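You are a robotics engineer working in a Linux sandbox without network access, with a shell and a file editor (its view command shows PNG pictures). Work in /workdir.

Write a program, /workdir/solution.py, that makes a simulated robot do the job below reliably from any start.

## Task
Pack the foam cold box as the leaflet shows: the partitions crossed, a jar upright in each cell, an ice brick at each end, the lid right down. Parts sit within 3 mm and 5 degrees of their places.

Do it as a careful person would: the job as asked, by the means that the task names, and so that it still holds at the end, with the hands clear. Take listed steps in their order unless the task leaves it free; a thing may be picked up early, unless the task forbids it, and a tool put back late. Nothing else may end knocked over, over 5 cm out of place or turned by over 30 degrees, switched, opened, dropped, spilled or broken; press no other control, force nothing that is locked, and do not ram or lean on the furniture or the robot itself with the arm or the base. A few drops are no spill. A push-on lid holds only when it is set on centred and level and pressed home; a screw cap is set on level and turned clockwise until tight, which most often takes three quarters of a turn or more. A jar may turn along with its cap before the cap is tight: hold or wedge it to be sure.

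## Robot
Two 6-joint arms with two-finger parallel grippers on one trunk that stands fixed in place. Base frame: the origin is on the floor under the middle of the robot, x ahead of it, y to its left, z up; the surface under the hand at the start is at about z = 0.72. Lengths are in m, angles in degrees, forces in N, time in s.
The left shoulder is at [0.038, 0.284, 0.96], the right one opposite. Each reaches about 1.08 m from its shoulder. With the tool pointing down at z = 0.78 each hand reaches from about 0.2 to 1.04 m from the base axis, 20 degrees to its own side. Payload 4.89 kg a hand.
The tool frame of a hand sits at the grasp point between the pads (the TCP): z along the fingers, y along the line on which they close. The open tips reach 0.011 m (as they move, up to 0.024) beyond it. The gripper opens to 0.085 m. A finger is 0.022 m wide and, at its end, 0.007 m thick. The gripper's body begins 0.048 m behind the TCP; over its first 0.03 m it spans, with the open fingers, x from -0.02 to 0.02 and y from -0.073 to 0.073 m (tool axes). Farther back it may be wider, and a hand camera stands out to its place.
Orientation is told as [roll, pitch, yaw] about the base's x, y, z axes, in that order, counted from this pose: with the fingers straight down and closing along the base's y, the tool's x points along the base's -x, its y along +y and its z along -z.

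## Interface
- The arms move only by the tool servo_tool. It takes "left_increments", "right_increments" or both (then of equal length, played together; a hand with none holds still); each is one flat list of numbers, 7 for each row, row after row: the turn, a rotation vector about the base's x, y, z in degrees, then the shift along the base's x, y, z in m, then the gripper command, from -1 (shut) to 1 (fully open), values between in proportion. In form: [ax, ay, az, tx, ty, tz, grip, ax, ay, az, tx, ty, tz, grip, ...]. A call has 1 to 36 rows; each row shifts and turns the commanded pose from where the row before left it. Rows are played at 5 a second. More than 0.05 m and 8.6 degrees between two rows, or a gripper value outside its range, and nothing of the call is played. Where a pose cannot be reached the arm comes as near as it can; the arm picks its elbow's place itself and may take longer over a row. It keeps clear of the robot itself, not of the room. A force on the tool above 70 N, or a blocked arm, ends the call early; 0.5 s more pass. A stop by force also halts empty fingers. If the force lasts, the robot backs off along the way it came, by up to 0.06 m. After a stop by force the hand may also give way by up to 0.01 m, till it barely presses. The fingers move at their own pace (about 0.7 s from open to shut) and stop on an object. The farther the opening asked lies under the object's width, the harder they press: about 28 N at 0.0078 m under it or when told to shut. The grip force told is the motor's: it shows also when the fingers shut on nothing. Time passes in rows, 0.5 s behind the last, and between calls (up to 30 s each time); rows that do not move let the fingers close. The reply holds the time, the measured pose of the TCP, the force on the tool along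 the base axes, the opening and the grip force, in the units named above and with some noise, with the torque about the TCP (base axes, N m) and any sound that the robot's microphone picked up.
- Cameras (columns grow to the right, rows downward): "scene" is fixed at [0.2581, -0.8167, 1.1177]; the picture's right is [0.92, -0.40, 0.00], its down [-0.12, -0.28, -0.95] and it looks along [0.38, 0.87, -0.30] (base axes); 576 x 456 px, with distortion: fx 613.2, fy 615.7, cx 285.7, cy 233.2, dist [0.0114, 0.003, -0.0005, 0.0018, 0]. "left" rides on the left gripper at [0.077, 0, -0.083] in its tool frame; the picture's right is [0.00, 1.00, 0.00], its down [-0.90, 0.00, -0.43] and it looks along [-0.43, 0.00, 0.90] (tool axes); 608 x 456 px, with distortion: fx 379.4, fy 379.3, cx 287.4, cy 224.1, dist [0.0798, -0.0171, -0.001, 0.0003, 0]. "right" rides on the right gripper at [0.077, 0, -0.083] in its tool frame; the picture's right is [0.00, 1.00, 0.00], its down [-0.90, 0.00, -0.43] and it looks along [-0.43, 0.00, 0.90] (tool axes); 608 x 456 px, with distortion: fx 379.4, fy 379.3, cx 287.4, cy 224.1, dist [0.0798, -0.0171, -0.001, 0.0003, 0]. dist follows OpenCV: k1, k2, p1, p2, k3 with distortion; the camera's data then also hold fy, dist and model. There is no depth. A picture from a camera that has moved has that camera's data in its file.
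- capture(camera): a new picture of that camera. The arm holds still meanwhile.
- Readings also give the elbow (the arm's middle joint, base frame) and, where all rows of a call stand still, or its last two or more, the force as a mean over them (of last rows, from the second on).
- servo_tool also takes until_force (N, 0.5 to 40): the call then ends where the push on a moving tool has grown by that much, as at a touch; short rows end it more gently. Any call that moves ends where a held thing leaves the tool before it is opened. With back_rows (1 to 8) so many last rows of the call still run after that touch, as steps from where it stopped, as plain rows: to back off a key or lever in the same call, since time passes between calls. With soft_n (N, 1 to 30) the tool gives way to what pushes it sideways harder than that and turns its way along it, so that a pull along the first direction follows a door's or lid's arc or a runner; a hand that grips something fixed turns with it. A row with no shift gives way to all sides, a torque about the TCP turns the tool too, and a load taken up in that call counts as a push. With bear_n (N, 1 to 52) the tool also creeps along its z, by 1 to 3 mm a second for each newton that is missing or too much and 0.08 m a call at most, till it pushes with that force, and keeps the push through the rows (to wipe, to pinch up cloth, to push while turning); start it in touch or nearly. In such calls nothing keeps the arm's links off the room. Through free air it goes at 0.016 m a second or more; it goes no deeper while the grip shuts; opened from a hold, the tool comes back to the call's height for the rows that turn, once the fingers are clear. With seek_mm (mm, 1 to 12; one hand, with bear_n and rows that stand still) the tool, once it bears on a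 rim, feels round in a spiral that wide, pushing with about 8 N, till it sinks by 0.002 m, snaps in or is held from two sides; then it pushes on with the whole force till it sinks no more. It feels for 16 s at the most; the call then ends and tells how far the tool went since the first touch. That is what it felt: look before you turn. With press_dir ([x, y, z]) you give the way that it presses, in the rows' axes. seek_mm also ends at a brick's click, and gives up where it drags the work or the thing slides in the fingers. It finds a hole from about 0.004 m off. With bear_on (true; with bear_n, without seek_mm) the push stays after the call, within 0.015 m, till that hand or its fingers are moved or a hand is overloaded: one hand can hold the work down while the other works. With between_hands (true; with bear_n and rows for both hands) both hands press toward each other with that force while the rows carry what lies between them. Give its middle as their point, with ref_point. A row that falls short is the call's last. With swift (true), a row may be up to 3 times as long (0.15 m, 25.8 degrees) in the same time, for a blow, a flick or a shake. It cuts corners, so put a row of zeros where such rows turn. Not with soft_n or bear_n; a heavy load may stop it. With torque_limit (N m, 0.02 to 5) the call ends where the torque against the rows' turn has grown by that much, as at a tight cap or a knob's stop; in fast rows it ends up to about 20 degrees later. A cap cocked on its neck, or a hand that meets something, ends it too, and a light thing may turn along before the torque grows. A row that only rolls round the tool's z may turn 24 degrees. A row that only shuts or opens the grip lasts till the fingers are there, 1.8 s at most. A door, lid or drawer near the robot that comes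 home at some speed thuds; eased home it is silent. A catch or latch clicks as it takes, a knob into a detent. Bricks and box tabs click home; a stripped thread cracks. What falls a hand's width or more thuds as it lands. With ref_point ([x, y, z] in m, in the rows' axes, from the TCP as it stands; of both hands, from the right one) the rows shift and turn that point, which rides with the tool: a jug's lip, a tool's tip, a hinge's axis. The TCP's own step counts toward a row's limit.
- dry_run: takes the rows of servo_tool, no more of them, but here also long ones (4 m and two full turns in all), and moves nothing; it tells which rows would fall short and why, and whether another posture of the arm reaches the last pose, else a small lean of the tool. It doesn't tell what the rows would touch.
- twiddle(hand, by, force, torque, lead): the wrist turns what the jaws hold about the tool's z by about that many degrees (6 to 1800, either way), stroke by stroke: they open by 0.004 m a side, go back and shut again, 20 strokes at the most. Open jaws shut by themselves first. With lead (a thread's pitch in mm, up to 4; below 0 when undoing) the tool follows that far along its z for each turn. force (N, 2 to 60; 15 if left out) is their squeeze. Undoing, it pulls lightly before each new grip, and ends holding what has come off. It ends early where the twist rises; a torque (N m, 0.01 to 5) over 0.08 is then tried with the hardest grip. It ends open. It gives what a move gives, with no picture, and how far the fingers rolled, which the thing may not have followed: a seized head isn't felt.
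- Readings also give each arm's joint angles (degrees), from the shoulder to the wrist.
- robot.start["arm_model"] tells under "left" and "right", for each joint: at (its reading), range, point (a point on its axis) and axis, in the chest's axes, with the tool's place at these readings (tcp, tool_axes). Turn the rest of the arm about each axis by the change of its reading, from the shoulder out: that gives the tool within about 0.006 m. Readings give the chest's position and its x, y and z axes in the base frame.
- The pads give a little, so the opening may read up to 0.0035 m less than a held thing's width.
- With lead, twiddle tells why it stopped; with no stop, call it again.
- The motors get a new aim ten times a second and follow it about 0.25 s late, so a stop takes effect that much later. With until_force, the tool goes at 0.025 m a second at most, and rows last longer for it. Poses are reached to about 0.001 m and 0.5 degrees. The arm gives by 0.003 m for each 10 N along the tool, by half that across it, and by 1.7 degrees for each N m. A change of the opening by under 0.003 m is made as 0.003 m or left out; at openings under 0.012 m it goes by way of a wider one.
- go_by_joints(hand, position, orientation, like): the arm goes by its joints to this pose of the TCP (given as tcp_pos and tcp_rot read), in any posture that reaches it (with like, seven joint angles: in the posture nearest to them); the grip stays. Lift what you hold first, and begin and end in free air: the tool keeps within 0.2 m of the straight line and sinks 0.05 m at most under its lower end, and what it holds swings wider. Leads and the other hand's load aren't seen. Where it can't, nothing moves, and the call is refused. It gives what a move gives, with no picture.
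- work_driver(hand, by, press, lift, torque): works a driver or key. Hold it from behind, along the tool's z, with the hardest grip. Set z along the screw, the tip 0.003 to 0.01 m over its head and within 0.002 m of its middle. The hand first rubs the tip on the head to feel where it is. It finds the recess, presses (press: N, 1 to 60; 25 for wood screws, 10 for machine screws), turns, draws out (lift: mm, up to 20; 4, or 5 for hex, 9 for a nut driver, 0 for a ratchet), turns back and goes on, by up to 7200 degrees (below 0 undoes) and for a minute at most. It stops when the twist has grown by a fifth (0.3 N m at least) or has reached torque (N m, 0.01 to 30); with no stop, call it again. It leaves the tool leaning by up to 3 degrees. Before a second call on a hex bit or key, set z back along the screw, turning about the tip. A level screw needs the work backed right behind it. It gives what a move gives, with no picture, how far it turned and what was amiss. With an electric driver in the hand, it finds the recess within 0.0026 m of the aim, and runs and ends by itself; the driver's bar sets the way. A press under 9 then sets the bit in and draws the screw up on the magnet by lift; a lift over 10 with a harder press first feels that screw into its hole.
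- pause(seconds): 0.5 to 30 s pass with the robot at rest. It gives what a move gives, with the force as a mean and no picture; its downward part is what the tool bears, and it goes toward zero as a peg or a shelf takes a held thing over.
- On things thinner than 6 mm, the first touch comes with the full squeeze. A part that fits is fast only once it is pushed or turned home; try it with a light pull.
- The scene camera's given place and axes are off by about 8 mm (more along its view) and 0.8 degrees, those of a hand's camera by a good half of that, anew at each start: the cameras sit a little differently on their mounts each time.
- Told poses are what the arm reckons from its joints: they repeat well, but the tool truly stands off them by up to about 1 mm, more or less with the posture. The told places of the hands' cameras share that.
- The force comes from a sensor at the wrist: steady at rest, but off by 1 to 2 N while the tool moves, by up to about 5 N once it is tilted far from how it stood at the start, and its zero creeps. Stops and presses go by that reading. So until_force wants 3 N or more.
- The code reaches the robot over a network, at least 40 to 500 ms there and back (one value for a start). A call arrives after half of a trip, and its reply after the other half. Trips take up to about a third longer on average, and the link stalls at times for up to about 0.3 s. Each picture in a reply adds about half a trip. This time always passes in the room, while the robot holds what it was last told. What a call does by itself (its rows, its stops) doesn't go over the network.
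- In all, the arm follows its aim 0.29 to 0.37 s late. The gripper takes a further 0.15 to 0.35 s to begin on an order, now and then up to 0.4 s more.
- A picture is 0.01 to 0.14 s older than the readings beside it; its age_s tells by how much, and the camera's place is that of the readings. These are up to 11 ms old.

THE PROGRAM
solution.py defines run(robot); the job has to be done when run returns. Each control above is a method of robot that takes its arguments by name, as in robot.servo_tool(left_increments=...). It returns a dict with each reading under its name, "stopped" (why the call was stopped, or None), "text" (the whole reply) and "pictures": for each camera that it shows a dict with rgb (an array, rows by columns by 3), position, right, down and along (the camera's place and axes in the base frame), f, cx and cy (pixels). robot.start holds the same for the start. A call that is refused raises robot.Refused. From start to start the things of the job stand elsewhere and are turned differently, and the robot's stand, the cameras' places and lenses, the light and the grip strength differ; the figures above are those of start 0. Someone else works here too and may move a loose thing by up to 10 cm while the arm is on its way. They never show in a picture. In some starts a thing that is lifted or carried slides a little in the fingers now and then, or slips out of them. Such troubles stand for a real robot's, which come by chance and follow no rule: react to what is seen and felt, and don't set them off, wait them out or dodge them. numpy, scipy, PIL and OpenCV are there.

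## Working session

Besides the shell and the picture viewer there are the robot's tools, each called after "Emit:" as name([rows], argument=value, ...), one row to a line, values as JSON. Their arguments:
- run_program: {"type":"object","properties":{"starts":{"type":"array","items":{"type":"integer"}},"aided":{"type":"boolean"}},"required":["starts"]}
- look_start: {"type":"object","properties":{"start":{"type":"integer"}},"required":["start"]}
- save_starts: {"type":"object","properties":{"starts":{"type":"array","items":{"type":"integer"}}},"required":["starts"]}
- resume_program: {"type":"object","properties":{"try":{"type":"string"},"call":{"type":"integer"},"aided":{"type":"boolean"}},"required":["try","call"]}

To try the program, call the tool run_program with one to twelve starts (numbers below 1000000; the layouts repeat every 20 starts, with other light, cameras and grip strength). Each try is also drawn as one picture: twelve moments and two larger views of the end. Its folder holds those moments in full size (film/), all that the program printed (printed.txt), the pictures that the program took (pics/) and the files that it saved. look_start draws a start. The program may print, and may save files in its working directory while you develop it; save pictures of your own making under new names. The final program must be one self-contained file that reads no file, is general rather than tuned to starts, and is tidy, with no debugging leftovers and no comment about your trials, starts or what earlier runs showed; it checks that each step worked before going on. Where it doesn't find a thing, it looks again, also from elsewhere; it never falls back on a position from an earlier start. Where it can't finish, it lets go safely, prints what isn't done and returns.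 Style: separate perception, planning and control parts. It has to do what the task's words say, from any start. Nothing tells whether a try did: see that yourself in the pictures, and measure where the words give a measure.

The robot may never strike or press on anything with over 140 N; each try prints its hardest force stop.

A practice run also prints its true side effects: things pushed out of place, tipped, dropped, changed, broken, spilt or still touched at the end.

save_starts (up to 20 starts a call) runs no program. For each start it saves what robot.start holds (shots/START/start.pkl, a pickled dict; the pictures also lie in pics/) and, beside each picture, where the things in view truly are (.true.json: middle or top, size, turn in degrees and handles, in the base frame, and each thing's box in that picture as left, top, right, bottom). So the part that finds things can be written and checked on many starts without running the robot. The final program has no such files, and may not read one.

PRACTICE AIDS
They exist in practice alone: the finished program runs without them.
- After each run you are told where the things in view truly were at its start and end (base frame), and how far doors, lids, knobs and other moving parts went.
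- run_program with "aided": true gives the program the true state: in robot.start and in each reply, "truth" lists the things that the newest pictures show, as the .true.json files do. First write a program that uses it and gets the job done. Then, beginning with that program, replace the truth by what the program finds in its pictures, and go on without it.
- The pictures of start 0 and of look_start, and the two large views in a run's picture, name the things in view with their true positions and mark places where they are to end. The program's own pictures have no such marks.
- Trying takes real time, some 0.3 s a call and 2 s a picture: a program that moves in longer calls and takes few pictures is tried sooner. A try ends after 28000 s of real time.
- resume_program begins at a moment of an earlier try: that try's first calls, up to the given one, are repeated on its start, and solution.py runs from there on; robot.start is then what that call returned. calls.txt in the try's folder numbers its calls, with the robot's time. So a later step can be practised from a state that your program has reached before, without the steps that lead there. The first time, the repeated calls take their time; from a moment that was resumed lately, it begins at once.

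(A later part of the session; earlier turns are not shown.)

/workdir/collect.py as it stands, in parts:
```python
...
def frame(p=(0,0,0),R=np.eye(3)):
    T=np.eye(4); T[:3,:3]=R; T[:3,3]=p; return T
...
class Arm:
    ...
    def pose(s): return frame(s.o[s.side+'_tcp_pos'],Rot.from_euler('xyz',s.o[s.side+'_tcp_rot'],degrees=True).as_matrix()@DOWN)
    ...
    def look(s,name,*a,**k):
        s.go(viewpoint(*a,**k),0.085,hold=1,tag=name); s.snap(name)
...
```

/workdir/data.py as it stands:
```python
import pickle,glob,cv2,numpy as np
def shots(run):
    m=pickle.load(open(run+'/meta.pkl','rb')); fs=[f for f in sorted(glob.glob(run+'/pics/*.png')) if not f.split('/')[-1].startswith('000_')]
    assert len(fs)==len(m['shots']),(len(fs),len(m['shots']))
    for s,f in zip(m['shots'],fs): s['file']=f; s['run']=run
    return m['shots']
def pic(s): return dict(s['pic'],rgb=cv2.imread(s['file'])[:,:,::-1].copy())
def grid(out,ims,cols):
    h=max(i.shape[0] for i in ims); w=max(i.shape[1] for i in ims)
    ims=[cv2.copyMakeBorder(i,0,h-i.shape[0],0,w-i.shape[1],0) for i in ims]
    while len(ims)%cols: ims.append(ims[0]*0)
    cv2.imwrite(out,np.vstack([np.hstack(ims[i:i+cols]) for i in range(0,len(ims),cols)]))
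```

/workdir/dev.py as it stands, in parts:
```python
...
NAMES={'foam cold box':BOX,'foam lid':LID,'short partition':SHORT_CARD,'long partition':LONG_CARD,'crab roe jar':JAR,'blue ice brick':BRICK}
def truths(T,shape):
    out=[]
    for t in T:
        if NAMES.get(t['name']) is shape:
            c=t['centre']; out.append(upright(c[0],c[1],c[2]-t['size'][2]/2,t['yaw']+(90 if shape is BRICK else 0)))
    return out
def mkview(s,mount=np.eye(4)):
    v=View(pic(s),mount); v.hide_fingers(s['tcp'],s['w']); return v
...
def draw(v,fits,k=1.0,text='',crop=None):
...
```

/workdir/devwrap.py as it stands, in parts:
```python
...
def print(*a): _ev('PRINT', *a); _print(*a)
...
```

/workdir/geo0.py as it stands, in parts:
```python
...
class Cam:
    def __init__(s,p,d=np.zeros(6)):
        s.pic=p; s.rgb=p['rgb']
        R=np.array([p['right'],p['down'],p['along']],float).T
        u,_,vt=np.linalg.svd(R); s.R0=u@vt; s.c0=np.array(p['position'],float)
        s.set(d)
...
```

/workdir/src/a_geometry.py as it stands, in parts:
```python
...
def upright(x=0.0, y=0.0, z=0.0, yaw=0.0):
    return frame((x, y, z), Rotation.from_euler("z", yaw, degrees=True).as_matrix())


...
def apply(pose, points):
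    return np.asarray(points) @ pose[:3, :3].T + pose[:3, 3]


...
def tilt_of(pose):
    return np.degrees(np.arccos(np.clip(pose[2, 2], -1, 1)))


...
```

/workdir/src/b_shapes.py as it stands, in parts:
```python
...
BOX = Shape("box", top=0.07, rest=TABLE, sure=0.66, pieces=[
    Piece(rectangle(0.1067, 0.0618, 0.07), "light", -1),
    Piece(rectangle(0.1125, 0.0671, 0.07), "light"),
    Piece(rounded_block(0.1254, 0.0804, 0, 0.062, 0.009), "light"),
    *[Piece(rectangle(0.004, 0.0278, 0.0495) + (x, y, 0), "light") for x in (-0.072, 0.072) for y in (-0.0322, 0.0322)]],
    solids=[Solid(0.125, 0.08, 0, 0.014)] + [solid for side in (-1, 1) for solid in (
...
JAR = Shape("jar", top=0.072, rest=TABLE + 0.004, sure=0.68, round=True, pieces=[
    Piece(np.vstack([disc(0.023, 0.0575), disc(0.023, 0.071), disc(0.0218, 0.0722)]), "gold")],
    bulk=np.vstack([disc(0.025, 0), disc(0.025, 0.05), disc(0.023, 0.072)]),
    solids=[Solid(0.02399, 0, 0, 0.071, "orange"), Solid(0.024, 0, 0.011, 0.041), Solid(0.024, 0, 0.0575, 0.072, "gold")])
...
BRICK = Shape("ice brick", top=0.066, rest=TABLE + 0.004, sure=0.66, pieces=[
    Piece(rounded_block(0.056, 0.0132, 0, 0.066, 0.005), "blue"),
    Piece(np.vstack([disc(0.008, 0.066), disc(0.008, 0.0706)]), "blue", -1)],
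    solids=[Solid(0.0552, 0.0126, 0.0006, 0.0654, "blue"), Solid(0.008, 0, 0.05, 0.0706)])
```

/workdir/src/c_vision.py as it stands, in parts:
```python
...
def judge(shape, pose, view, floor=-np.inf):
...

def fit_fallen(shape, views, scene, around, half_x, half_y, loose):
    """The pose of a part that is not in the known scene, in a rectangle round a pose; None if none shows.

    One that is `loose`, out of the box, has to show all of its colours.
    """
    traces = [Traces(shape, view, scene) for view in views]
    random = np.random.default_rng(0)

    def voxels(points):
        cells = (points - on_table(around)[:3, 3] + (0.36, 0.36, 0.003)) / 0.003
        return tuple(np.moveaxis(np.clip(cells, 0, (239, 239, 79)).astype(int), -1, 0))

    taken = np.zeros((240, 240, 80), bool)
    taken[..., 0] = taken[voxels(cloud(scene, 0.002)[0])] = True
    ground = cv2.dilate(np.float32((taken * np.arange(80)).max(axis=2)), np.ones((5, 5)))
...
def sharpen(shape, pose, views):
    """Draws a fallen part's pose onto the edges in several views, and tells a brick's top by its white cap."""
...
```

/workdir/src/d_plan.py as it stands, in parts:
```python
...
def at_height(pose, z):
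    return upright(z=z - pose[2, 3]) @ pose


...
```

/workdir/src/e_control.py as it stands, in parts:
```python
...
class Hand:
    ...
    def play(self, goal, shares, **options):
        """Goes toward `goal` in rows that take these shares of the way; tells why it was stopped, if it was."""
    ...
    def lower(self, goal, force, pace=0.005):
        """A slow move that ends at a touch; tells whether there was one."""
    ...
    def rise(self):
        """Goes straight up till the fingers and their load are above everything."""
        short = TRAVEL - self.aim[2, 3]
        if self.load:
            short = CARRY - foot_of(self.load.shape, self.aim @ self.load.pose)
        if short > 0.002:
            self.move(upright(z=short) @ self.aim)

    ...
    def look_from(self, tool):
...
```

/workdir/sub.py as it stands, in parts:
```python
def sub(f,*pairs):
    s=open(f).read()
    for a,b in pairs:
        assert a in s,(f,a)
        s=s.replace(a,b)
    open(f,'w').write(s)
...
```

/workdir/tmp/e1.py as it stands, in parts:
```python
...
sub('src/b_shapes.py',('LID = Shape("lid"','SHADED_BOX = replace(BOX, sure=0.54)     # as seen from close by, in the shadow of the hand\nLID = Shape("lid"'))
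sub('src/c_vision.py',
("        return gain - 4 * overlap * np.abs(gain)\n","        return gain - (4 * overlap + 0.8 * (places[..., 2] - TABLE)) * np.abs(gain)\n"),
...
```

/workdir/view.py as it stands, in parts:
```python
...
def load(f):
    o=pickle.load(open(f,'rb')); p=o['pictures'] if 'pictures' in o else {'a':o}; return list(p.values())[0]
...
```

```bash
cd /workdir && cat exp.sh && ls -lt exp | head -8 && cat t43.py && cat sub.py && sed -n 268,300p src/f_job.py && ls runs | tail -40 && f=$(ls -t exp/*.py | head -1) && cat $f
```

```text
#!/bin/bash
cd /workdir; cat src/[a-f]_*.py exp/$1.py > solution.py; python3 -c "import solution"
total 52
-rw-r--r-- 1 agent agent 2673 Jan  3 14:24 e13.py
-rw-r--r-- 1 agent agent 2515 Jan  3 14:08 e12.py
-rw-r--r-- 1 agent agent 1602 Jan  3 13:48 e11.py
-rw-r--r-- 1 agent agent 1453 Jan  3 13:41 e10.py
-rw-r--r-- 1 agent agent 1911 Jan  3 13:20 e9.py
-rw-r--r-- 1 agent agent 1329 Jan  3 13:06 e8.py
-rw-r--r-- 1 agent agent 1616 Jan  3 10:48 e7.py
import pickle,glob,sys,numpy as np
for r in sorted(sum((glob.glob('runs/%s*'%a) for a in sys.argv[1:]),[])):
    try: m=pickle.load(open(r+'/meta.pkl','rb'))
    except Exception: continue
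    L=m['log']
    for i,l in enumerate(L):
        if 'drag/lower' in l['tag'] and 'drag/lower' not in L[i-1]['tag']:
            s=l['side']; p=np.array(l['o'][s+'_tcp_pos']); q=np.array(L[i+1]['o'][s+'_tcp_pos'])
            def part(before):
                sh=[x for x in m['shots'] if (x['call']<=i)==before]; x=sh[-1] if before else sh[0]
                t=min((t for t in x['truth'] if t['name'][-3:] in('jar','ick')),key=lambda t:np.linalg.norm(np.array(t['centre'][:2])-p[:2])); return t['name'][-5:],t['centre'],t['tilt']
            print(r[5:],i,'n',L[i-1]['n'],p,'F',l['o'][s+'_ft_force'],'->',((q-p)*1000).round(),L[i+1]['o'][s+'_ft_force'],bool(L[i+1]['o']['stopped']),part(True),part(False)[1:])
def sub(f,*pairs):
    s=open(f).read()
    for a,b in pairs:
        assert a in s,(f,a)
        s=s.replace(a,b)
    open(f,'w').write(s)
def between(f,a,b,new):
    s=open(f).read(); i=s.index(a); j=s.index(b,i) if b else len(s)
    open(f,'w').write(s[:i]+new+s[j:])
        load, shape = hand.load, hand.load.shape
        others = (pose for pose in self.resting_poses(hand) if apart(pose, load.origin) > 0.03) if shape in (JAR, BRICK) else ()
        for pose in itertools.islice(itertools.chain([load.origin], others), 4):
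            tool, foot = pose @ np.linalg.inv(load.pose), foot_of(shape, pose)
            hand.travel(upright(z=CARRY - foot) @ tool)
            hand.lower(upright(z=-0.002 if shape in PARTITIONS else TABLE - 0.006 - foot) @ tool, 5)
            if foot_of(shape, hand.pose @ load.pose) < foot + 0.025:
                break
        self.let_go(hand)
        if shape is LID or tilt_of(pose) < 1:
            self.note(shape, pose)

    def push_home(self, hand, shape, pose, lean, forces):
        """Presses on a part that should stand at `pose`; tells whether it is then felt to be right down."""
        summit = shape.points[:, 2].max()
        tool = pose @ pointing((HANDLING[shape].along, 0, summit), 0, lean) @ upright(z=-tip_length(0))
        return any(abs(hand.press(tool, force) - pose[2, 3] - summit) < 0.002 for force in forces)

    def insert(self, hand, place):
        load, shape = hand.load, place.shape
        taken_at = yaw_of(load.origin)

        def tool_for(height, shift=(0, 0)):
            target = self.target(place, taken_at) @ upright(*shift)
            return at_height(target, height) @ np.linalg.inv(load.pose)

        for shift in [(0, 0), (0, 0), (0.0015, 0), (-0.0015, 0), (0, 0.0015), (0, -0.0015)]:
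            hand.travel(tool_for(CARRY))
            view = hand.look()
            if shape not in PARTITIONS:
                fit = fit_held(shape, view, hand.pose @ load.pose)
                if fit.support < 0.55:
                    raise Setback(f"the {shape.name} sits badly in the fingers")
029_start63
029_start87
030_start48
031_start48
032_start65
032_start66
032_start67
032_start68
032_start69
032_start71
032_start72
032_start73
032_start74
032_start75
032_start76
032_start77
033_start78
033_start79
033_start80
033_start81
033_start82
033_start83
033_start84
033_start85
033_start86
033_start87
033_start88
033_start89
034_start12
034_start13
034_start14
034_start15
034_start16
034_start18
034_start19
034_start20
034_start21
034_start22
034_start77
034_start87
def run(robot):
    L=Hand(robot,'left'); R=Hand(robot,'right'); L.opening=0.02; last={}; known={}; out=[]
    real=robot.servo_tool
    def upd(o):
        last['o']=o
        for t in o['truth']:
            c=t['centre']; b=known['foam cold box']['centre']; k=t['name']
            if k in ('crab roe jar','blue ice brick'): k=(k[-3:],c[0]>b[0] and k[-1]=='r',c[1]>b[1]); t=dict(t,rel=((np.array(c)-b)*1000).round()[:2].astype(int))
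            known[k]=t
        return o
    class W:
        Refused=robot.Refused
        def servo_tool(s,**k): return upd(real(**k))
        def capture(s,**k): return upd(robot.capture(**k))
    L.robot=R.robot=W(); known['foam cold box']=dict(centre=[0.7222,-0.0455,0.755])
    def lid():
        t=known['foam lid']; b=known['foam cold box']['centre']
        return ' [%d]%.1f/%.1f z%.0f (%s t%d)'%(L.opening*1000,L.width*1000,L.grip_force,(L.pose[2,3]-.851)*1000,' '.join('%d'%x for x in ((np.array(t['centre'])-b)*1000).round()-(0,0,57)),t['tilt'])
    def parts():
        L.move(upright(-.02,.2,.07)@seat); R.travel(viewpoint(np.array([.722,-.045,.79]),.36,0,10)); R.look(); R.park()
        return '    '+' '.join('%s%s'%(k[0],t['rel']) for k,t in sorted((k,t) for k,t in known.items() if isinstance(k,tuple)))+' box %s'%known['foam cold box']['centre']
    top=L.aim.copy(); seat=at_height(top,.851); out.append(parts())
    for dx,dy in [(0,0),(0,0),(1,0),(-1,0),(0,1),(0,-1),(1,1),(-1,-1),(0,0),(1,0),(-1,0),(0,0)]:
        b=known['foam cold box']['centre']; s=upright(dx/1000+b[0]-.7225,dy/1000+b[1]+.0453)@seat
        L.set_opening(0); L.move(upright(z=.07)@s); L.move(upright(z=.046)@s)
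        c=known['foam lid']['centre']; s=upright(0,b[1]+dy/1000-c[1])@s; L.move(upright(z=.042)@s); line='%s:'%((dx,dy),)+lid()
        L.lower(upright(z=.009)@s,4,pace=.0025); line+=lid()
        L.set_opening(.052); line+=lid()
        L.lower(upright(z=.004)@s,5); line+=lid()
        L.set_opening(.028); line+=lid(); out.append(line)
        for w in (.025,.024,.023,.022,0):
            L.set_opening(w); L.rest(6); L.move(upright(z=.002)@L.aim); L.move(upright(z=.008)@L.aim); z=known['foam lid']['centre'][2]; out.append('    try'+lid())
            if z>.819: break
            L.set_opening(.03); L.move(upright(z=.003)@s)
        L.move(upright(z=.06)@s); out.append('    lifted'+lid())
        L.lower(upright(z=.06)@s,4); L.opening=L.opening if L.grip_force>.6 else L.opening
        if L.grip_force<.6: L.set_opening(.052); L.move(upright(z=.003)@s); L.set_opening(0); L.move(upright(z=.06)@s); out.append('    firm'+lid())
        L.set_opening(0); out.append(parts())
    open('out.txt','w').write('\n'.join(out))
```

```bash
cd /workdir && python3 t43.py 034 | head -60; python3 t43.py 032 | head -30
```

```text
034_start14 152 n 235 [ 0.7847 -0.397   0.7854] F [-0.2, 0.1, 1.5] -> [ 9. 26.  1.] [-0.6, -0.6, 1.2] False ('brick', [0.787, -0.401, 0.744], 105) ([0.788, -0.402, 0.743], 105)
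034_start14 219 n 335 [ 0.7862 -0.3963  0.7854] F [-0.3, 0.0, 1.5] -> [ 9. 26.  1.] [-0.7, -0.5, 1.0] False ('brick', [0.788, -0.402, 0.743], 105) ([0.788, -0.402, 0.743], 105)
034_start87 165 n 257 [ 0.8138 -0.3057  0.7985] F [0.4, -0.1, -0.8] -> [-26.  12.   0.] [0.5, -0.1, -0.8] False ('brick', [0.842, -0.329, 0.744], 77) ([0.842, -0.329, 0.744], 77)
034_start87 239 n 365 [ 0.8144 -0.3069  0.797 ] F [0.4, -0.2, -1.4] -> [-25.  13.   0.] [0.8, -0.2, -1.7] False ('brick', [0.842, -0.329, 0.744], 77) ([0.842, -0.329, 0.744], 77)
032_start77 165 n 253 [ 0.7612 -0.2271  0.791 ] F [-0.5, 0.3, -0.2] -> [  3. -28.   0.] [-0.2, 0.4, -0.4] False ('brick', [0.771, -0.201, 0.744], 111) ([0.772, -0.197, 0.743], 110)
032_start77 179 n 275 [ 0.7598 -0.223   0.7895] F [-0.6, 0.0, -0.1] -> [  4. -27.   0.] [-0.3, 1.0, 0.2] False ('brick', [0.772, -0.197, 0.743], 110) ([0.773, -0.196, 0.743], 110)
032_start77 196 n 303 [ 0.7628 -0.2224  0.7897] F [-0.4, 0.4, 0.7] -> [  5. -28.  -0.] [-0.5, 0.0, -0.3] False ('brick', [0.773, -0.196, 0.743], 110) ([0.773, -0.196, 0.743], 110)
```

```bash
cd /workdir && cat > exp/e14.py <<'EOF'
def run(robot):
    R=Hand(robot,'right'); R.opening=0; real=robot.servo_tool; last={}
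    class W:
        Refused=robot.Refused
        def servo_tool(s,**k): last['o']=real(**k); return last['o']
        def capture(s,**k): last['c']=robot.capture(**k); return last['c']
    R.robot=W()
    def show(tag):
        R.look(); o=last['c']; t=min((t for t in o['truth'] if t['name'][-3:] in('jar','ick')),key=lambda t:np.linalg.norm(np.array(t['centre'][:2])-R.pose[:2,3]))
        print(tag,R.pose[:3,3].round(4),last.get('o',{}).get('right_ft_force'),last.get('o',{}).get('stopped'),t['centre'],t['tilt'],t['yaw'])
    away=np.array([9,26,0.]) if R.pose[1,3]<-.3 else np.array([3,-28,0.]); away/=np.linalg.norm(away)
    show('start'); top=R.aim.copy()
    R.lower(at_height(R.aim,.77),4); show('touch')
    R.play(frame(0.028*away)@R.aim,np.full(8,1/8),bear_n=7); show('drag')
    R.rise(); show('up')
EOF
./exp.sh e14
```

```text
(no output)
```

Emit:
resume_program(try="034_start14", call=235, aided=true)

```text
start 14: the program ran to its end; ended at 555 s after 8 calls; force stops 0; side effects: none; picture: runs/035_start14/film.png
truly, at the start (base frame, m): foam cold box middle [0.662, -0.053, 0.755], turned -90.0 degrees; short partition middle [0.563, 0.3, 0.754], turned -95.0 degrees; long partition middle [0.615, 0.295, 0.754], turned -95.0 degrees; crab roe jar middle [0.682, -0.249, 0.76], turned -93.0 degrees; crab roe jar middle [0.677, -0.333, 0.76], turned -93.0 degrees; crab roe jar middle [0.6, -0.244, 0.76], turned -93.0 degrees; crab roe jar middle [0.595, -0.328, 0.76], turned -93.0 degrees; blue ice brick middle [0.792, -0.257, 0.759], turned -93.0 degrees; blue ice brick middle [0.787, -0.337, 0.759], turned -93.0 degrees; foam lid middle [0.74, 0.283, 0.759], turned -95.0 degrees; red tape gun middle [0.703, -0.486, 0.749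], turned 2.0 degrees; jar tray middle [0.705, -0.292, 0.727], turned -93.0 degrees; new waybill label middle [0.645, -0.615, 0.795], turned -90.0 degrees; label feeder middle [0.671, -0.615, 0.757], turned -90.0 degrees; partition rack middle [0.683, 0.289, 0.732], turned -95.0 degrees
truly, at the end (base frame, m): foam cold box middle [0.663, -0.053, 0.755], turned -90.0 degrees; short partition middle [0.662, -0.053, 0.759], turned -180.0 degrees; long partition middle [0.662, -0.054, 0.759], turned -90.0 degrees; crab roe jar middle [0.694, -0.019, 0.77], turned -93.0 degrees; crab roe jar middle [0.632, -0.019, 0.77], turned -93.0 degrees; crab roe jar middle [0.694, -0.088, 0.77], turned -93.0 degrees; crab roe jar middle [0.632, -0.089, 0.77], turned -93.0 degrees; blue ice brick middle [0.818, -0.29, 0.743], turned -3.0 degrees; blue ice brick middle [0.797, -0.381, 0.747], turned 135.0 degrees; foam lid middle [0.74, 0.284, 0.759], turned -95.0 degrees; red tape gun middle [0.703, -0.488, 0.749], turned 2.0 degrees; jar tray middle [0.704, -0.293, 0.727], turned -93.0 degrees; orange t-shirt middle [1.045, -0.536, 0.748], its own corners (two of the hem, then the upper outer ends) [[0.982, -0.518, 0.722], [1.01, -0.606, 0.722], [1.041, -0.633, 0.721], [1.001, -0.454, 0.721]], the middle of its top edge [1.145, -0.557, 0.722], 21% lying open; cold box leaflet middle [1.028, -0.067, 0.853], turned -89.0 degrees; partition rack middle [0.682, 0.289, 0.732], turned -95.0 degrees
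start [ 0.7847 -0.3967  0.8796] None None [0.787, -0.401, 0.744] 105 87.0
touch [ 0.7847 -0.3971  0.7851] [-0.3, -0.2, 1.6] stopped in row 21 (right hand): the force on the tool changed by as much as was asked; the commanded pose now lies on the row's line, as far along as the tool got [0.788, -0.402, 0.743] 104 87.0
drag [ 0.7935 -0.3719  0.784 ] [-0.9, -2.2, 7.2] None [0.797, -0.381, 0.747] 90 -82.0
up [ 0.794  -0.3697  0.8802] [-1.1, 0.1, -0.2] None [0.797, -0.381, 0.747] 90 135.0
```

Emit:
resume_program(try="032_start77", call=253, aided=true)

```text
start 77: the program ran to its end; ended at 484 s after 8 calls; force stops 0; side effects: none; picture: runs/036_start77/film.png
truly, at the start (base frame, m): foam cold box middle [0.7, -0.04, 0.755], turned -90.0 degrees; short partition middle [0.584, 0.302, 0.754], turned -97.0 degrees; long partition middle [0.636, 0.296, 0.754], turned -97.0 degrees; crab roe jar middle [0.658, -0.246, 0.76], turned -96.0 degrees; crab roe jar middle [0.649, -0.329, 0.76], turned -96.0 degrees; crab roe jar middle [0.577, -0.237, 0.76], turned -96.0 degrees; crab roe jar middle [0.568, -0.321, 0.76], turned -96.0 degrees; blue ice brick middle [0.767, -0.26, 0.759], turned -96.0 degrees; blue ice brick middle [0.759, -0.339, 0.759], turned -96.0 degrees; foam lid middle [0.796, 0.313, 0.759], turned -10.0 degrees; partition rack middle [0.703, 0.287, 0.732], turned -97.0 degrees; new waybill label middle [0.645, -0.615, 0.795], turned -90.0 degrees; red tape gun middle [0.704, -0.486, 0.749], turned 2.0 degrees; jar tray middle [0.679, -0.29, 0.727], turned -96.0 degrees; label feeder middle [0.671, -0.615, 0.757], turned -90.0 degrees
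truly, at the end (base frame, m): foam cold box middle [0.7, -0.037, 0.755], turned -90.0 degrees; short partition middle [0.699, -0.038, 0.759], turned -180.0 degrees; long partition middle [0.7, -0.038, 0.759], turned -90.0 degrees; crab roe jar middle [0.67, -0.073, 0.77], turned -96.0 degrees; crab roe jar middle [0.669, -0.003, 0.77], turned -96.0 degrees; crab roe jar middle [0.73, -0.073, 0.77], turned -99.0 degrees; crab roe jar middle [0.73, -0.003, 0.77], turned -96.0 degrees; blue ice brick middle [0.772, -0.218, 0.746], turned -96.0 degrees; blue ice brick middle [0.7, 0.053, 0.769], turned -90.0 degrees; foam lid middle [0.796, 0.313, 0.759], turned -10.0 degrees; jar tray middle [0.679, -0.29, 0.727], turned -96.0 degrees; cold box leaflet middle [1.001, -0.153, 0.853], turned -81.0 degrees; red tape gun middle [0.704, -0.486, 0.749], turned 2.0 degrees; new waybill label middle [0.645, -0.615, 0.795], turned -90.0 degrees; label feeder middle [0.671, -0.615, 0.757], turned -90.0 degrees; orange t-shirt middle [1.045, -0.536, 0.748], its own corners (two of the hem, then the upper outer ends) [[0.982, -0.518, 0.722], [1.01, -0.605, 0.722], [1.041, -0.632, 0.721], [1.001, -0.454, 0.721]], the middle of its top edge [1.145, -0.557, 0.722], 21% lying open
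start [ 0.7605 -0.227   0.8798] None None [0.771, -0.201, 0.744] 111 84.0
touch [ 0.7608 -0.2269  0.7908] [-0.3, -0.1, -0.2] stopped in row 20 (right hand): the force on the tool changed by as much as was asked; the commanded pose now lies on the row's line, as far along as the tool got [0.772, -0.198, 0.745] 101 84.0
drag [ 0.7636 -0.255   0.7768] [-0.9, 0.5, 3.0] None [0.772, -0.216, 0.747] 73 -94.0
up [ 0.7627 -0.2546  0.8792] [0.0, 0.0, -1.1] None [0.772, -0.218, 0.746] 76 -96.0
```

```bash
cd /workdir && python3 showlog.py runs/034_start87 135 330 '^   .*(PRINT|pickup|fallen|handover)' | cut -c1-220; cat t38.py; cat showlog.py
```

```text
   [69] PRINT Setback-dropper ice brick take/rise/move/play/servo_tool 4 13
   [69] PRINT Setback: the ice brick slipped out of the fingers.
   [72] fallen empty_out/fit_fallen ice brick m130 s0.14 [ 0.749 -0.193  0.826] tilt 63 ('err', array([-69.,  63.,  89.]), 90)
   [75] fallen take/sightings/seek_fallen/fallen_in/fit_fallen ice brick m1793 s0.68 [ 0.811 -0.287  0.781] tilt 132 ('err', array([ -7., -31.,  44.]), 90)
   [75] fallen take/sightings/seek_fallen/fallen_in/fit_fallen ice brick m434 s0.53 [ 0.842 -0.326  0.738] tilt 92 ('err', array([-0.,  3., -6.]), 77)
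   [78] fallen take/sightings/seek_fallen/examine/fit_fallen ice brick m3977 s0.67 [ 0.842 -0.328  0.746] tilt 87 ('err', array([-0.,  1.,  2.]), 77)
   [81] fallen take/sightings/seek_fallen/examine/fit_fallen ice brick m4932 s0.65 [ 0.816 -0.308  0.771] tilt 107 ('err', array([-26.,  21.,  27.]), 77)
   [81] pickup none False
   [84] fallen take/sightings/seek_fallen/stand_up/examine/fit_fallen ice brick m3779 s0.68 [ 0.842 -0.327  0.743] tilt 87 ('err', array([ 0.,  2., -1.]), 77)
   [87] fallen take/sightings/seek_fallen/stand_up/examine/fit_fallen ice brick m4688 s0.60 [ 0.817 -0.311  0.775] tilt 117 ('err', array([-25.,  18.,  31.]), 77)
   [87] pickup right lean 25 twist -71 slant 90 0.066 0.075 [-0.046  0.004  0.033]
   [87] PRINT Setback: the fingers did not get hold of the ice brick.
   [90] fallen empty_out/fit_fallen ice brick m976 s0.77 [ 0.775 -0.201  0.788] tilt 89 ('err', array([-43.,  55.,  51.]), 90)
   [91] fallen take/sightings/seek_fallen/fallen_in/fit_fallen ice brick m1794 s0.68 [ 0.811 -0.288  0.78 ] tilt 132 ('err', array([ -7., -32.,  43.]), 90)
   [91] fallen take/sightings/seek_fallen/fallen_in/fit_fallen ice brick m432 s0.53 [ 0.841 -0.327  0.739] tilt 86 ('err', array([-1.,  2., -5.]), 77)
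   [94] fallen take/sightings/seek_fallen/examine/fit_fallen ice brick m5232 s0.66 [ 0.817 -0.308  0.769] tilt 106 ('err', array([-25.,  21.,  25.]), 77)
   [94] pickup right lean 21 twist -75 slant 90 0.066 0.075 [ 0.043 -0.01   0.033]
   [94] PRINT Setback: the fingers did not get hold of the ice brick.
   [97] fallen empty_out/fit_fallen ice brick m941 s0.79 [ 0.775 -0.202  0.788] tilt 88 ('err', array([-43.,  54.,  51.]), 90)
   [98] fallen take/sightings/seek_fallen/fallen_in/fit_fallen ice brick m1777 s0.67 [ 0.811 -0.287  0.78 ] tilt 138 ('err', array([ -7., -31.,  43.]), 90)
   [98] fallen take/sightings/seek_fallen/fallen_in/fit_fallen ice brick m278 s0.24 [ 0.85  -0.325  0.808] tilt 100 ('err', array([ 8.,  4., 64.]), 77)
   [101] fallen take/sightings/seek_fallen/examine/fit_fallen ice brick m3918 s0.66 [ 0.841 -0.323  0.75 ] tilt 95 ('err', array([-1.,  6.,  6.]), 77)
   [104] fallen take/sightings/seek_fallen/examine/fit_fallen ice brick m4875 s0.65 [ 0.817 -0.307  0.773] tilt 106 ('err', array([-25.,  22.,  29.]), 77)
   [104] pickup right lean 33 twist -70 slant 90 0.066 0.075 [ 0.045 -0.003  0.033]
   [104] PRINT Setback: the fingers did not get hold of the ice brick.
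   [107] fallen empty_out/fit_fallen ice brick m966 s0.77 [ 0.775 -0.201  0.788] tilt 90 ('err', array([-43.,  55.,  51.]), 90)
   [108] fallen take/sightings/seek_fallen/fallen_in/fit_fallen ice brick m1778 s0.67 [ 0.81  -0.287  0.782] tilt 138 ('err', array([ -8., -31.,  45.]), 90)
   [108] fallen take/sightings/seek_fallen/fallen_in/fit_fallen ice brick m446 s0.54 [ 0.841 -0.327  0.739] tilt 87 ('err', array([-1.,  2., -5.]), 77)
   [111] fallen take/sightings/seek_fallen/examine/fit_fallen ice brick m5254 s0.65 [ 0.817 -0.308  0.77 ] tilt 107 ('err', array([-25.,  21.,  26.]), 77)
   [111] pickup none False
   [114] fallen take/sightings/seek_fallen/stand_up/examine/fit_fallen ice brick m3847 s0.68 [ 0.841 -0.328  0.744] tilt 89 ('err', array([-1.,  1.,  0.]), 77)
   [117] fallen take/sightings/seek_fallen/stand_up/examine/fit_fallen ice brick m5140 s0.67 [ 0.817 -0.308  0.772] tilt 106 ('err', array([-25.,  21.,  28.]), 77)
   [117] pickup right lean 24 twist -80 slant 90 0.066 0.084 [ 0.048 -0.005  0.033]
   [117] PRINT Setback: the fingers did not get hold of the ice brick.
   [120] fallen empty_out/fit_fallen ice brick m932 s0.80 [ 0.806 -0.239  0.758] tilt 58 ('err', array([-12.,  17.,  21.]), 90)
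   [121] fallen take/sightings/seek_fallen/fallen_in/fit_fallen ice brick m1779 s0.67 [ 0.81  -0.287  0.782] tilt 138 ('err', array([ -8., -31.,  45.]), 90)
   [121] fallen take/sightings/seek_fallen/fallen_in/fit_fallen ice brick m446 s0.55 [ 0.842 -0.327  0.739] tilt 88 ('err', array([-0.,  2., -5.]), 77)
   [124] fallen take/sightings/seek_fallen/examine/fit_fallen ice brick m5339 s0.68 [ 0.817 -0.308  0.771] tilt 106 ('err', array([-25.,  21.,  27.]), 77)
   [124] pickup right lean 27 twist -79 slant 90 0.066 0.075 [-0.035  0.005  0.033]
   [124] PRINT Setback: the fingers did not get hold of the ice brick.
   [127] fallen empty_out/fit_fallen ice brick m869 s0.76 [ 0.783 -0.218  0.793] tilt 65 ('err', array([-35.,  38.,  56.]), 90)
   [128] fallen take/sightings/seek_fallen/fallen_in/fit_fallen ice brick m1774 s0.69 [ 0.811 -0.287  0.781] tilt 138 ('err', array([ -7., -31.,  44.]), 90)
   [128] fallen take/sightings/seek_fallen/fallen_in/fit_fallen ice brick m278 s0.30 [ 0.863 -0.325  0.787] tilt 93 ('err', array([21.,  4., 43.]), 77)
   [131] fallen take/sightings/seek_fallen/examine/fit_fallen ice brick m3646 s0.62 [ 0.814 -0.307  0.774] tilt 109 ('err', array([-28.,  22.,  30.]), 77)
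   [134] fallen take/sightings/seek_fallen/examine/fit_fallen ice brick m3925 s0.71 [ 0.842 -0.327  0.746] tilt 87 ('err', array([-0.,  2.,  2.]), 77)
   [134] pickup right lean 9 twist -1 slant 90 0.066 0.084 [ 0.049 -0.005  0.033]
   [135] fallen take/sightings/seek_fallen/fallen_in/fit_fallen ice brick m1557 s0.80 [ 0.815 -0.249  0.748] tilt 106 ('err', array([-3.,  7., 11.]), 90)
   [135] fallen take/sightings/seek_fallen/fallen_in/fit_fallen ice brick m597 s0.84 [ 0.691 -0.248  0.753] tilt 87 ('err', array([ 0.,  7., 16.]), 90)
   [138] fallen take/sightings/seek_fallen/examine/fit_fallen ice brick m4097 s0.74 [ 0.687 -0.255  0.737] tilt 95 ('err', array([-4., -0.,  0.]), 90)
   [138] pickup right lean 2 twist -90 slant 90 0.066 0.084 [ 0.023 -0.005  0.033]
   [138] PRINT Setback: there is no room for the ice brick.
   [141] fallen empty_out/fit_fallen ice brick m793 s0.71 [ 0.661 -0.189  0.783] tilt 118 ('err', array([-30.,  66.,  46.]), 90)
   [142] fallen take/sightings/seek_fallen/fallen_in/fit_fallen ice brick m1391 s0.68 [ 0.815 -0.254  0.742] tilt 90 ('err', array([-3.,  2.,  5.]), 90)
   [142] fallen take/sightings/seek_fallen/fallen_in/fit_fallen ice brick m0 s0.00 [ 0.579 -0.226  0.778] tilt 163 ('err', array([-112.,   29.,   41.]), 90)
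   [145] fallen take/sightings/seek_fallen/examine/fit_fallen ice brick m4550 s0.75 [ 0.818 -0.254  0.736] tilt 88 ('err', array([-0.,  2., -1.]), 90)
   [145] pickup right lean 0 twist -1 slant 90 0.066 0.084 [0.023 0.005 0.033]
from dev import *
import sys
S=shots(sys.argv[1]); ims=[]
for k in map(int,sys.argv[2:]):
    ss=S[k-2:k+1]; vs=[mkview(s,s['mount']) for s in ss]; T=ss[-1]['truth']
    bs=[t for t in T if t['name']=='blue ice brick']; t=max(bs,key=lambda t:t['tilt']); print(t)
    scene=[(BOX,ss[-1]['box'])]+[(sh,p) for sh in (JAR,BRICK) for p,tt in zip(truths(T,sh),[x for x in T if NAMES.get(x['name']) is sh]) if tt['tilt']<3]
    g=fit_fallen(BRICK,vs,scene,upright(*t['centre']),.05,.05,True); p=sharpen(BRICK,g,vs)
    for q in (g,p): print(((apply(q,BRICK.middle)-t['centre'])*1000).round(1),round(tilt_of(q)),q[:3,:3].round(2).T.tolist())
    o=replace(BRICK,pieces=BRICK.pieces[:1])
    for v in vs:
        c=v.project(np.array(t['centre'])).astype(int)
        ims.append(draw(v,[judge(o,p,v)],1.6,str(k),(max(c[0]-130,0),max(c[1]-130,0),c[0]+130,c[1]+130)))
grid('tmp/o.png',ims,3)
import pickle,sys,re,numpy as np
def show(run,a=0,b=9999,pat='',calls=True):
    m=pickle.load(open(run+'/meta.pkl','rb')); prev={}; ev=m.get('ev',[])
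    def out(s):
        if re.search(pat,s): print(s)
    for i,l in enumerate(m['log']+[None]):
        if a<=i<b:
            for c,k,t in ev:
                if c==i: out('   [%d] %s'%(k,t))
        if l is None: break
        o=l['o']; s=l['side']
        cur={(t['name'][:9],tuple(t['centre']),t.get('yaw'),t.get('tilt')) for t in o.get('truth',[]) if t['name'].split()[-1] in('box','partition','jar','brick','lid')}
        ch=[c for c in cur if c not in prev]
        for c in cur: prev[c]=1
        if a<=i<b and calls:
            out(' '.join(str(x) for x in (i,s[0],l['tag'][-34:],o[s+'_tcp_pos'],'Fz',o[s+'_ft_force'][2],'w',o[s+'_gripper_width'],o[s+'_gripper_force'],(o['stopped'] or '')[28:58],ch if i else '')))
if __name__=='__main__': show(sys.argv[1],int(sys.argv[2]),int(sys.argv[3]),*sys.argv[4:5])
```

```bash
cd /workdir && cat dev.py | head -60; python3 - <<'EOF'
import pickle
m=pickle.load(open('runs/034_start87/meta.pkl','rb'))
S=m['shots']
for k in range(74,82): print(k,S[k]['n'],S[k]['name'],S[k]['side'])
open('exp/e15.py','w').write('''def run(robot):
    R=Hand(robot,'right')
    for p in %r:
        R.look_from(np.array(p))
'''%([S[k]['tcp'].tolist() for k in range(75,82)]))
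EOF
./exp.sh e15; ls runs/036_start77 runs/036_start77/pics
```

```text
import glob,time
exec(''.join(open(f).read() for f in sorted(glob.glob('/workdir/src/[abc]_*.py'))))
from data import *
NAMES={'foam cold box':BOX,'foam lid':LID,'short partition':SHORT_CARD,'long partition':LONG_CARD,'crab roe jar':JAR,'blue ice brick':BRICK}
def truths(T,shape):
    out=[]
    for t in T:
        if NAMES.get(t['name']) is shape:
            c=t['centre']; out.append(upright(c[0],c[1],c[2]-t['size'][2]/2,t['yaw']+(90 if shape is BRICK else 0)))
    return out
def mkview(s,mount=np.eye(4)):
    v=View(pic(s),mount); v.hide_fingers(s['tcp'],s['w']); return v
def err(p,t):
    d=relative(t,p); return np.r_[d[:3,3]*1000,wrap(yaw_of(d)),tilt_of(d)].round(1)
def draw(v,fits,k=1.0,text='',crop=None):
    im=v.rgb[:,:,::-1]; im=(np.clip(im/np.percentile(im,99.5),0,1)**.7*255).astype(np.uint8)
    im=im.copy(); im[v.clear<.5]=im[v.clear<.5]//2+np.uint8([40,0,40])
    o=np.zeros(2)
    if crop: im=im[crop[1]:crop[3],crop[0]:crop[2]]; o=np.array(crop[:2])
    im=cv2.resize(im,None,fx=k,fy=k,interpolation=cv2.INTER_CUBIC)
    for f in fits:
        for p,ok in zip(v.project(apply(f.pose,f.edges.points)),f.edges.found):
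            cv2.circle(im,tuple(np.round(((p-o+.5)*k-.5)*8).astype(int)),8,(0,255,0) if ok else (0,0,255),-1,cv2.LINE_AA,3)
    cv2.putText(im,text,(3,14),0,.5,(0,255,255)); return im
def calib_run(S,side,verbose=False):
    vs=[];fs=[];m=np.eye(4); ss=[]
    for s in S:
        if s['side']==side and s['name'].startswith('cal'):
            v=mkview(s,m); t=truths(s['truth'],BOX)[0]
            c=[f for dz in ((-.012,-.008,-.004,0,.004,.008,.012) if not vs else (-.003,0,.003)) for f in detect(BOX,v,t[:3,3],0.03,yaws=yaw_of(t)+np.arange(-3,4,1.5),rest=TABLE+dz,leeway=FREE,most=1)]
            f=max(c,key=lambda f:f.support)
            if verbose: print(s['name'],err(f.pose,t),round(f.visible,2),sorted([round(g.support,2) for g in c])[::-1])
            vs.append(v); fs.append(f); ss.append(s)
            m,b,rms=calibrate(vs,fs)
    if verbose: print(side,(m[:3,3]*1000).round(1),Rotation.from_matrix(m[:3,:3]).as_rotvec(degrees=True).round(2),err(b,t),round(rms,2))
    return m,b,vs,fs,ss
74 239 take/measure/look_from/look right
75 241 take/sightings/survey/look_from/look right
76 243 take/sightings/seek_fallen/examine/look_from/look right
77 246 take/sightings/seek_fallen/examine/look_from/look right
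78 248 take/sightings/seek_fallen/examine/look_from/look right
79 250 take/sightings/seek_fallen/examine/look_from/look right
80 253 take/sightings/seek_fallen/examine/look_from/look right
81 255 take/sightings/seek_fallen/examine/look_from/look right
runs/036_start77:
calls.txt
film
film.png
pics
printed.txt
solution.py

runs/036_start77/pics:
294_right.json
294_right.png
296_right.json
296_right.png
298_right.json
298_right.png
301_right.json
301_right.png
```

Emit:
resume_program(try="034_start87", call=241, aided=true)

```text
start 87: the program ran to its end; ended at 506 s after 16 calls; force stops 0; side effects: none; picture: runs/037_start87/film.png
truly, at the start (base frame, m): foam cold box middle [0.72, 0.003, 0.755], turned -81.0 degrees; short partition middle [0.622, 0.342, 0.754], turned -92.0 degrees; long partition middle [0.674, 0.34, 0.754], turned -92.0 degrees; crab roe jar middle [0.732, -0.215, 0.76], turned -90.0 degrees; crab roe jar middle [0.731, -0.299, 0.76], turned -90.0 degrees; crab roe jar middle [0.65, -0.215, 0.76], turned -90.0 degrees; crab roe jar middle [0.649, -0.299, 0.76], turned -90.0 degrees; blue ice brick middle [0.842, -0.218, 0.759], turned -90.0 degrees; blue ice brick middle [0.841, -0.298, 0.759], turned -90.0 degrees; foam lid middle [0.8, 0.336, 0.759], turned -92.0 degrees; jar tray middle [0.756, -0.257, 0.727], turned -90.0 degrees; new waybill label middle [0.695, -0.565, 0.795], turned -90.0 degrees; red tape gun middle [0.754, -0.436, 0.749], turned 2.0 degrees; label feeder middle [0.721, -0.565, 0.757], turned -90.0 degrees; partition rack middle [0.742, 0.338, 0.732], turned -92.0 degrees
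truly, at the end (base frame, m): foam cold box middle [0.721, 0.002, 0.755], turned -81.0 degrees; short partition middle [0.722, 0.002, 0.759], turned -171.0 degrees; long partition middle [0.721, 0.003, 0.759], turned -81.0 degrees; crab roe jar middle [0.747, 0.042, 0.77], turned -81.0 degrees; crab roe jar middle [0.687, 0.032, 0.77], turned -82.0 degrees; crab roe jar middle [0.758, -0.027, 0.77], turned -89.0 degrees; crab roe jar middle [0.697, -0.036, 0.77], turned -81.0 degrees; blue ice brick middle [0.818, -0.256, 0.737], turned 131.0 degrees; blue ice brick middle [0.842, -0.329, 0.744], turned -91.0 degrees; foam lid middle [0.8, 0.336, 0.759], turned -92.0 degrees; jar tray middle [0.756, -0.257, 0.727], turned -90.0 degrees; red tape gun middle [0.753, -0.437, 0.749], turned 2.0 degrees; new waybill label middle [0.695, -0.565, 0.795], turned -90.0 degrees; label feeder middle [0.721, -0.565, 0.757], turned -90.0 degrees; cold box leaflet middle [1.08, -0.073, 0.853], turned -104.0 degrees; orange t-shirt middle [1.095, -0.486, 0.748], its own corners (two of the hem, then the upper outer ends) [[1.032, -0.468, 0.722], [1.06, -0.555, 0.722], [1.091, -0.582, 0.721], [1.051, -0.404, 0.721]], the middle of its top edge [1.195, -0.507, 0.722], 21% lying open
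```

```bash
cd /workdir && cat data.py; ls runs/037_start87/pics
```

```text
import pickle,glob,cv2,numpy as np
def shots(run):
    m=pickle.load(open(run+'/meta.pkl','rb')); fs=[f for f in sorted(glob.glob(run+'/pics/*.png')) if not f.split('/')[-1].startswith('000_')]
    assert len(fs)==len(m['shots']),(len(fs),len(m['shots']))
    for s,f in zip(m['shots'],fs): s['file']=f; s['run']=run
    return m['shots']
def pic(s): return dict(s['pic'],rgb=cv2.imread(s['file'])[:,:,::-1].copy())
def grid(out,ims,cols):
    h=max(i.shape[0] for i in ims); w=max(i.shape[1] for i in ims)
    ims=[cv2.copyMakeBorder(i,0,h-i.shape[0],0,w-i.shape[1],0) for i in ims]
    while len(ims)%cols: ims.append(ims[0]*0)
    cv2.imwrite(out,np.vstack([np.hstack(ims[i:i+cols]) for i in range(0,len(ims),cols)]))
281_right.json
281_right.png
283_right.json
283_right.png
285_right.json
285_right.png
288_right.json
288_right.png
290_right.json
290_right.png
293_right.json
293_right.png
296_right.json
296_right.png
298_right.json
298_right.png
```

```bash
cd /workdir && cat > t44.py <<'EOF'
from dev import *
import json
m=pickle.load(open('runs/034_start87/meta.pkl','rb')); S=m['shots']
fs=sorted(glob.glob('runs/037_start87/pics/*.png'))[1:]
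for s,f in zip(S[75:82],fs):
    s['file']=f; j=json.load(open(f[:-3]+'json')); s['pic'].update({k:j[k] for k in ('position','right','down','along') if k in j})
ims=[]
for k in (78,81):
    ss=S[k-2:k+1]; vs=[mkview(s,s['mount']) for s in ss]; T=ss[-1]['truth']
    scene=[(BOX,ss[-1]['box'])]+[(sh,p) for sh in (JAR,BRICK) for p,tt in zip(truths(T,sh),[x for x in T if NAMES.get(x['name']) is sh]) if tt['tilt']<3]
    c=np.array([0.811,-0.287,.78]) if k==78 else np.array([.842,-.326,.738])
    t0=time.time(); g=fit_fallen(BRICK,vs,scene,upright(*c),.05,.05,True); t1=time.time(); p=sharpen(BRICK,g,vs); print(t1-t0,time.time()-t1)
    o=replace(BRICK,pieces=BRICK.pieces[:1])
    for q in (g,p): print(apply(q,BRICK.middle).round(3),round(tilt_of(q)),[round(judge(o,q,v).support,2) for v in vs])
    for v in vs: ims.append(draw(v,[judge(o,p,v)],1,str(k)))
grid('tmp/o.png',ims,3)
EOF
python3 t44.py; cat runs/037_start87/pics/283_right.json | head -c 600
```

```text
8.573493242263794 0.061444759368896484
[ 0.842 -0.327  0.745] 87 [np.float64(0.7), np.float64(0.8), np.float64(0.72)]
[ 0.842 -0.327  0.744] 81 [np.float64(0.86), np.float64(0.89), np.float64(0.73)]
7.696444511413574 0.06912064552307129
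[ 0.841 -0.328  0.746] 94 [np.float64(0.49), np.float64(0.61), np.float64(0.66)]
[ 0.841 -0.327  0.743] 84 [np.float64(0.76), np.float64(0.89), np.float64(0.89)]
{"position": [0.672, -0.301, 1.1797], "right": [-0.0027, 1.0, 0.0002], "down": [0.9043, 0.0024, 0.4269], "along": [0.4269, 0.0013, -0.9043], "f": 379.4, "cx": 287.4, "cy": 224.1, "fy": 379.3, "dist": [0.0798, -0.0171, -0.001, 0.0003, 0], "model": "radial", "age_s": 0.018}
```

View /workdir/tmp/o.png

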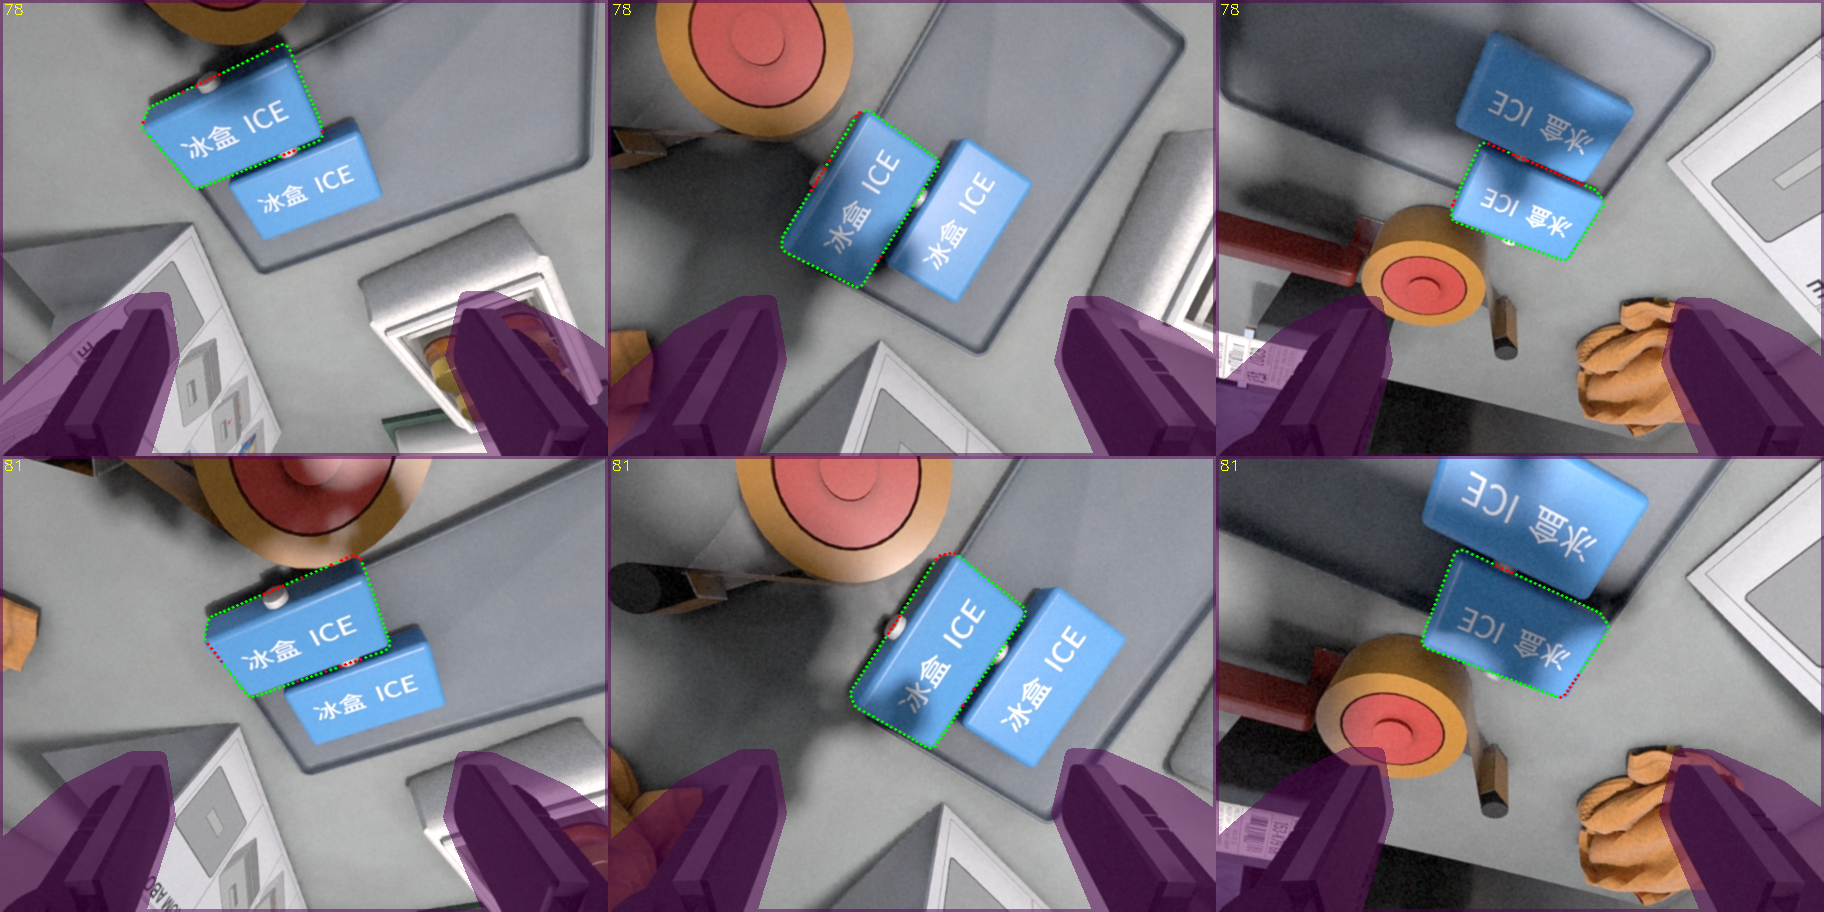

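```bash
cd /workdir && nproc && PYTHONPATH=. python3 - <<'EOF'
from sub import *
sub('src/c_vision.py',("def fit_fallen(shape, views, scene, around, half_x, half_y, loose):","def fit_fallen(shape, views, scene, around, half_x, half_y, loose, seed=0):"),("default_rng(0)","default_rng(seed)"))
EOF
cat > t45.py <<'EOF'
from dev import *
import json
from multiprocessing import Pool
m=pickle.load(open('runs/034_start87/meta.pkl','rb')); S=m['shots']
fs=sorted(glob.glob('runs/037_start87/pics/*.png'))[1:]
for s,f in zip(S[75:82],fs):
    s['file']=f; j=json.load(open(f[:-3]+'json')); s['pic'].update({k:j[k] for k in ('position','right','down','along') if k in j})
def job(a):
    k,seed=a
    ss=S[k-2:k+1]; vs=[mkview(s,s['mount']) for s in ss]; T=ss[-1]['truth']
    scene=[(BOX,ss[-1]['box'])]+[(sh,p) for sh in (JAR,BRICK) for p,tt in zip(truths(T,sh),[x for x in T if NAMES.get(x['name']) is sh]) if tt['tilt']<3]
    c=np.array([0.811,-0.287,.78]) if k==78 else np.array([.842,-.326,.738])
    g=fit_fallen(BRICK,vs,scene,upright(*c),.05,.05,True,seed); p=sharpen(BRICK,g,vs)
    o=replace(BRICK,pieces=BRICK.pieces[:1])
    return k,seed,apply(p,BRICK.middle).round(3),round(tilt_of(p)),[float(round(judge(o,p,v).support,2)) for v in vs]
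for r in Pool(4).map(job,[(k,s) for k in (78,81) for s in range(8)]): print(r)
EOF
OMP_NUM_THREADS=1 python3 t45.py
```

```text
2
(78, 0, array([ 0.842, -0.327,  0.744]), 81, [0.86, 0.89, 0.73])
(78, 1, array([ 0.843, -0.325,  0.751]), 96, [0.43, 0.66, 0.75])
(78, 2, array([ 0.842, -0.326,  0.745]), 79, [0.82, 0.9, 0.71])
(78, 3, array([ 0.842, -0.327,  0.745]), 83, [0.84, 0.91, 0.72])
(78, 4, array([ 0.842, -0.327,  0.744]), 80, [0.86, 0.9, 0.73])
(78, 5, array([ 0.842, -0.326,  0.744]), 79, [0.83, 0.9, 0.72])
(78, 6, array([ 0.842, -0.327,  0.744]), 81, [0.85, 0.89, 0.73])
(78, 7, array([ 0.842, -0.327,  0.744]), 81, [0.85, 0.9, 0.72])
(81, 0, array([ 0.841, -0.327,  0.743]), 84, [0.76, 0.89, 0.89])
(81, 1, array([ 0.819, -0.308,  0.773]), 108, [0.17, 0.33, 0.37])
(81, 2, array([ 0.811, -0.289,  0.767]), 105, [0.35, 0.07, 0.15])
(81, 3, array([ 0.815, -0.306,  0.77 ]), 113, [0.12, 0.35, 0.18])
(81, 4, array([ 0.81 , -0.288,  0.771]), 104, [0.4, 0.1, 0.2])
(81, 5, array([ 0.817, -0.306,  0.77 ]), 110, [0.13, 0.36, 0.26])
(81, 6, array([ 0.809, -0.292,  0.764]), 109, [0.2, 0.24, 0.2])
(81, 7, array([ 0.809, -0.292,  0.764]), 109, [0.19, 0.23, 0.2])
```

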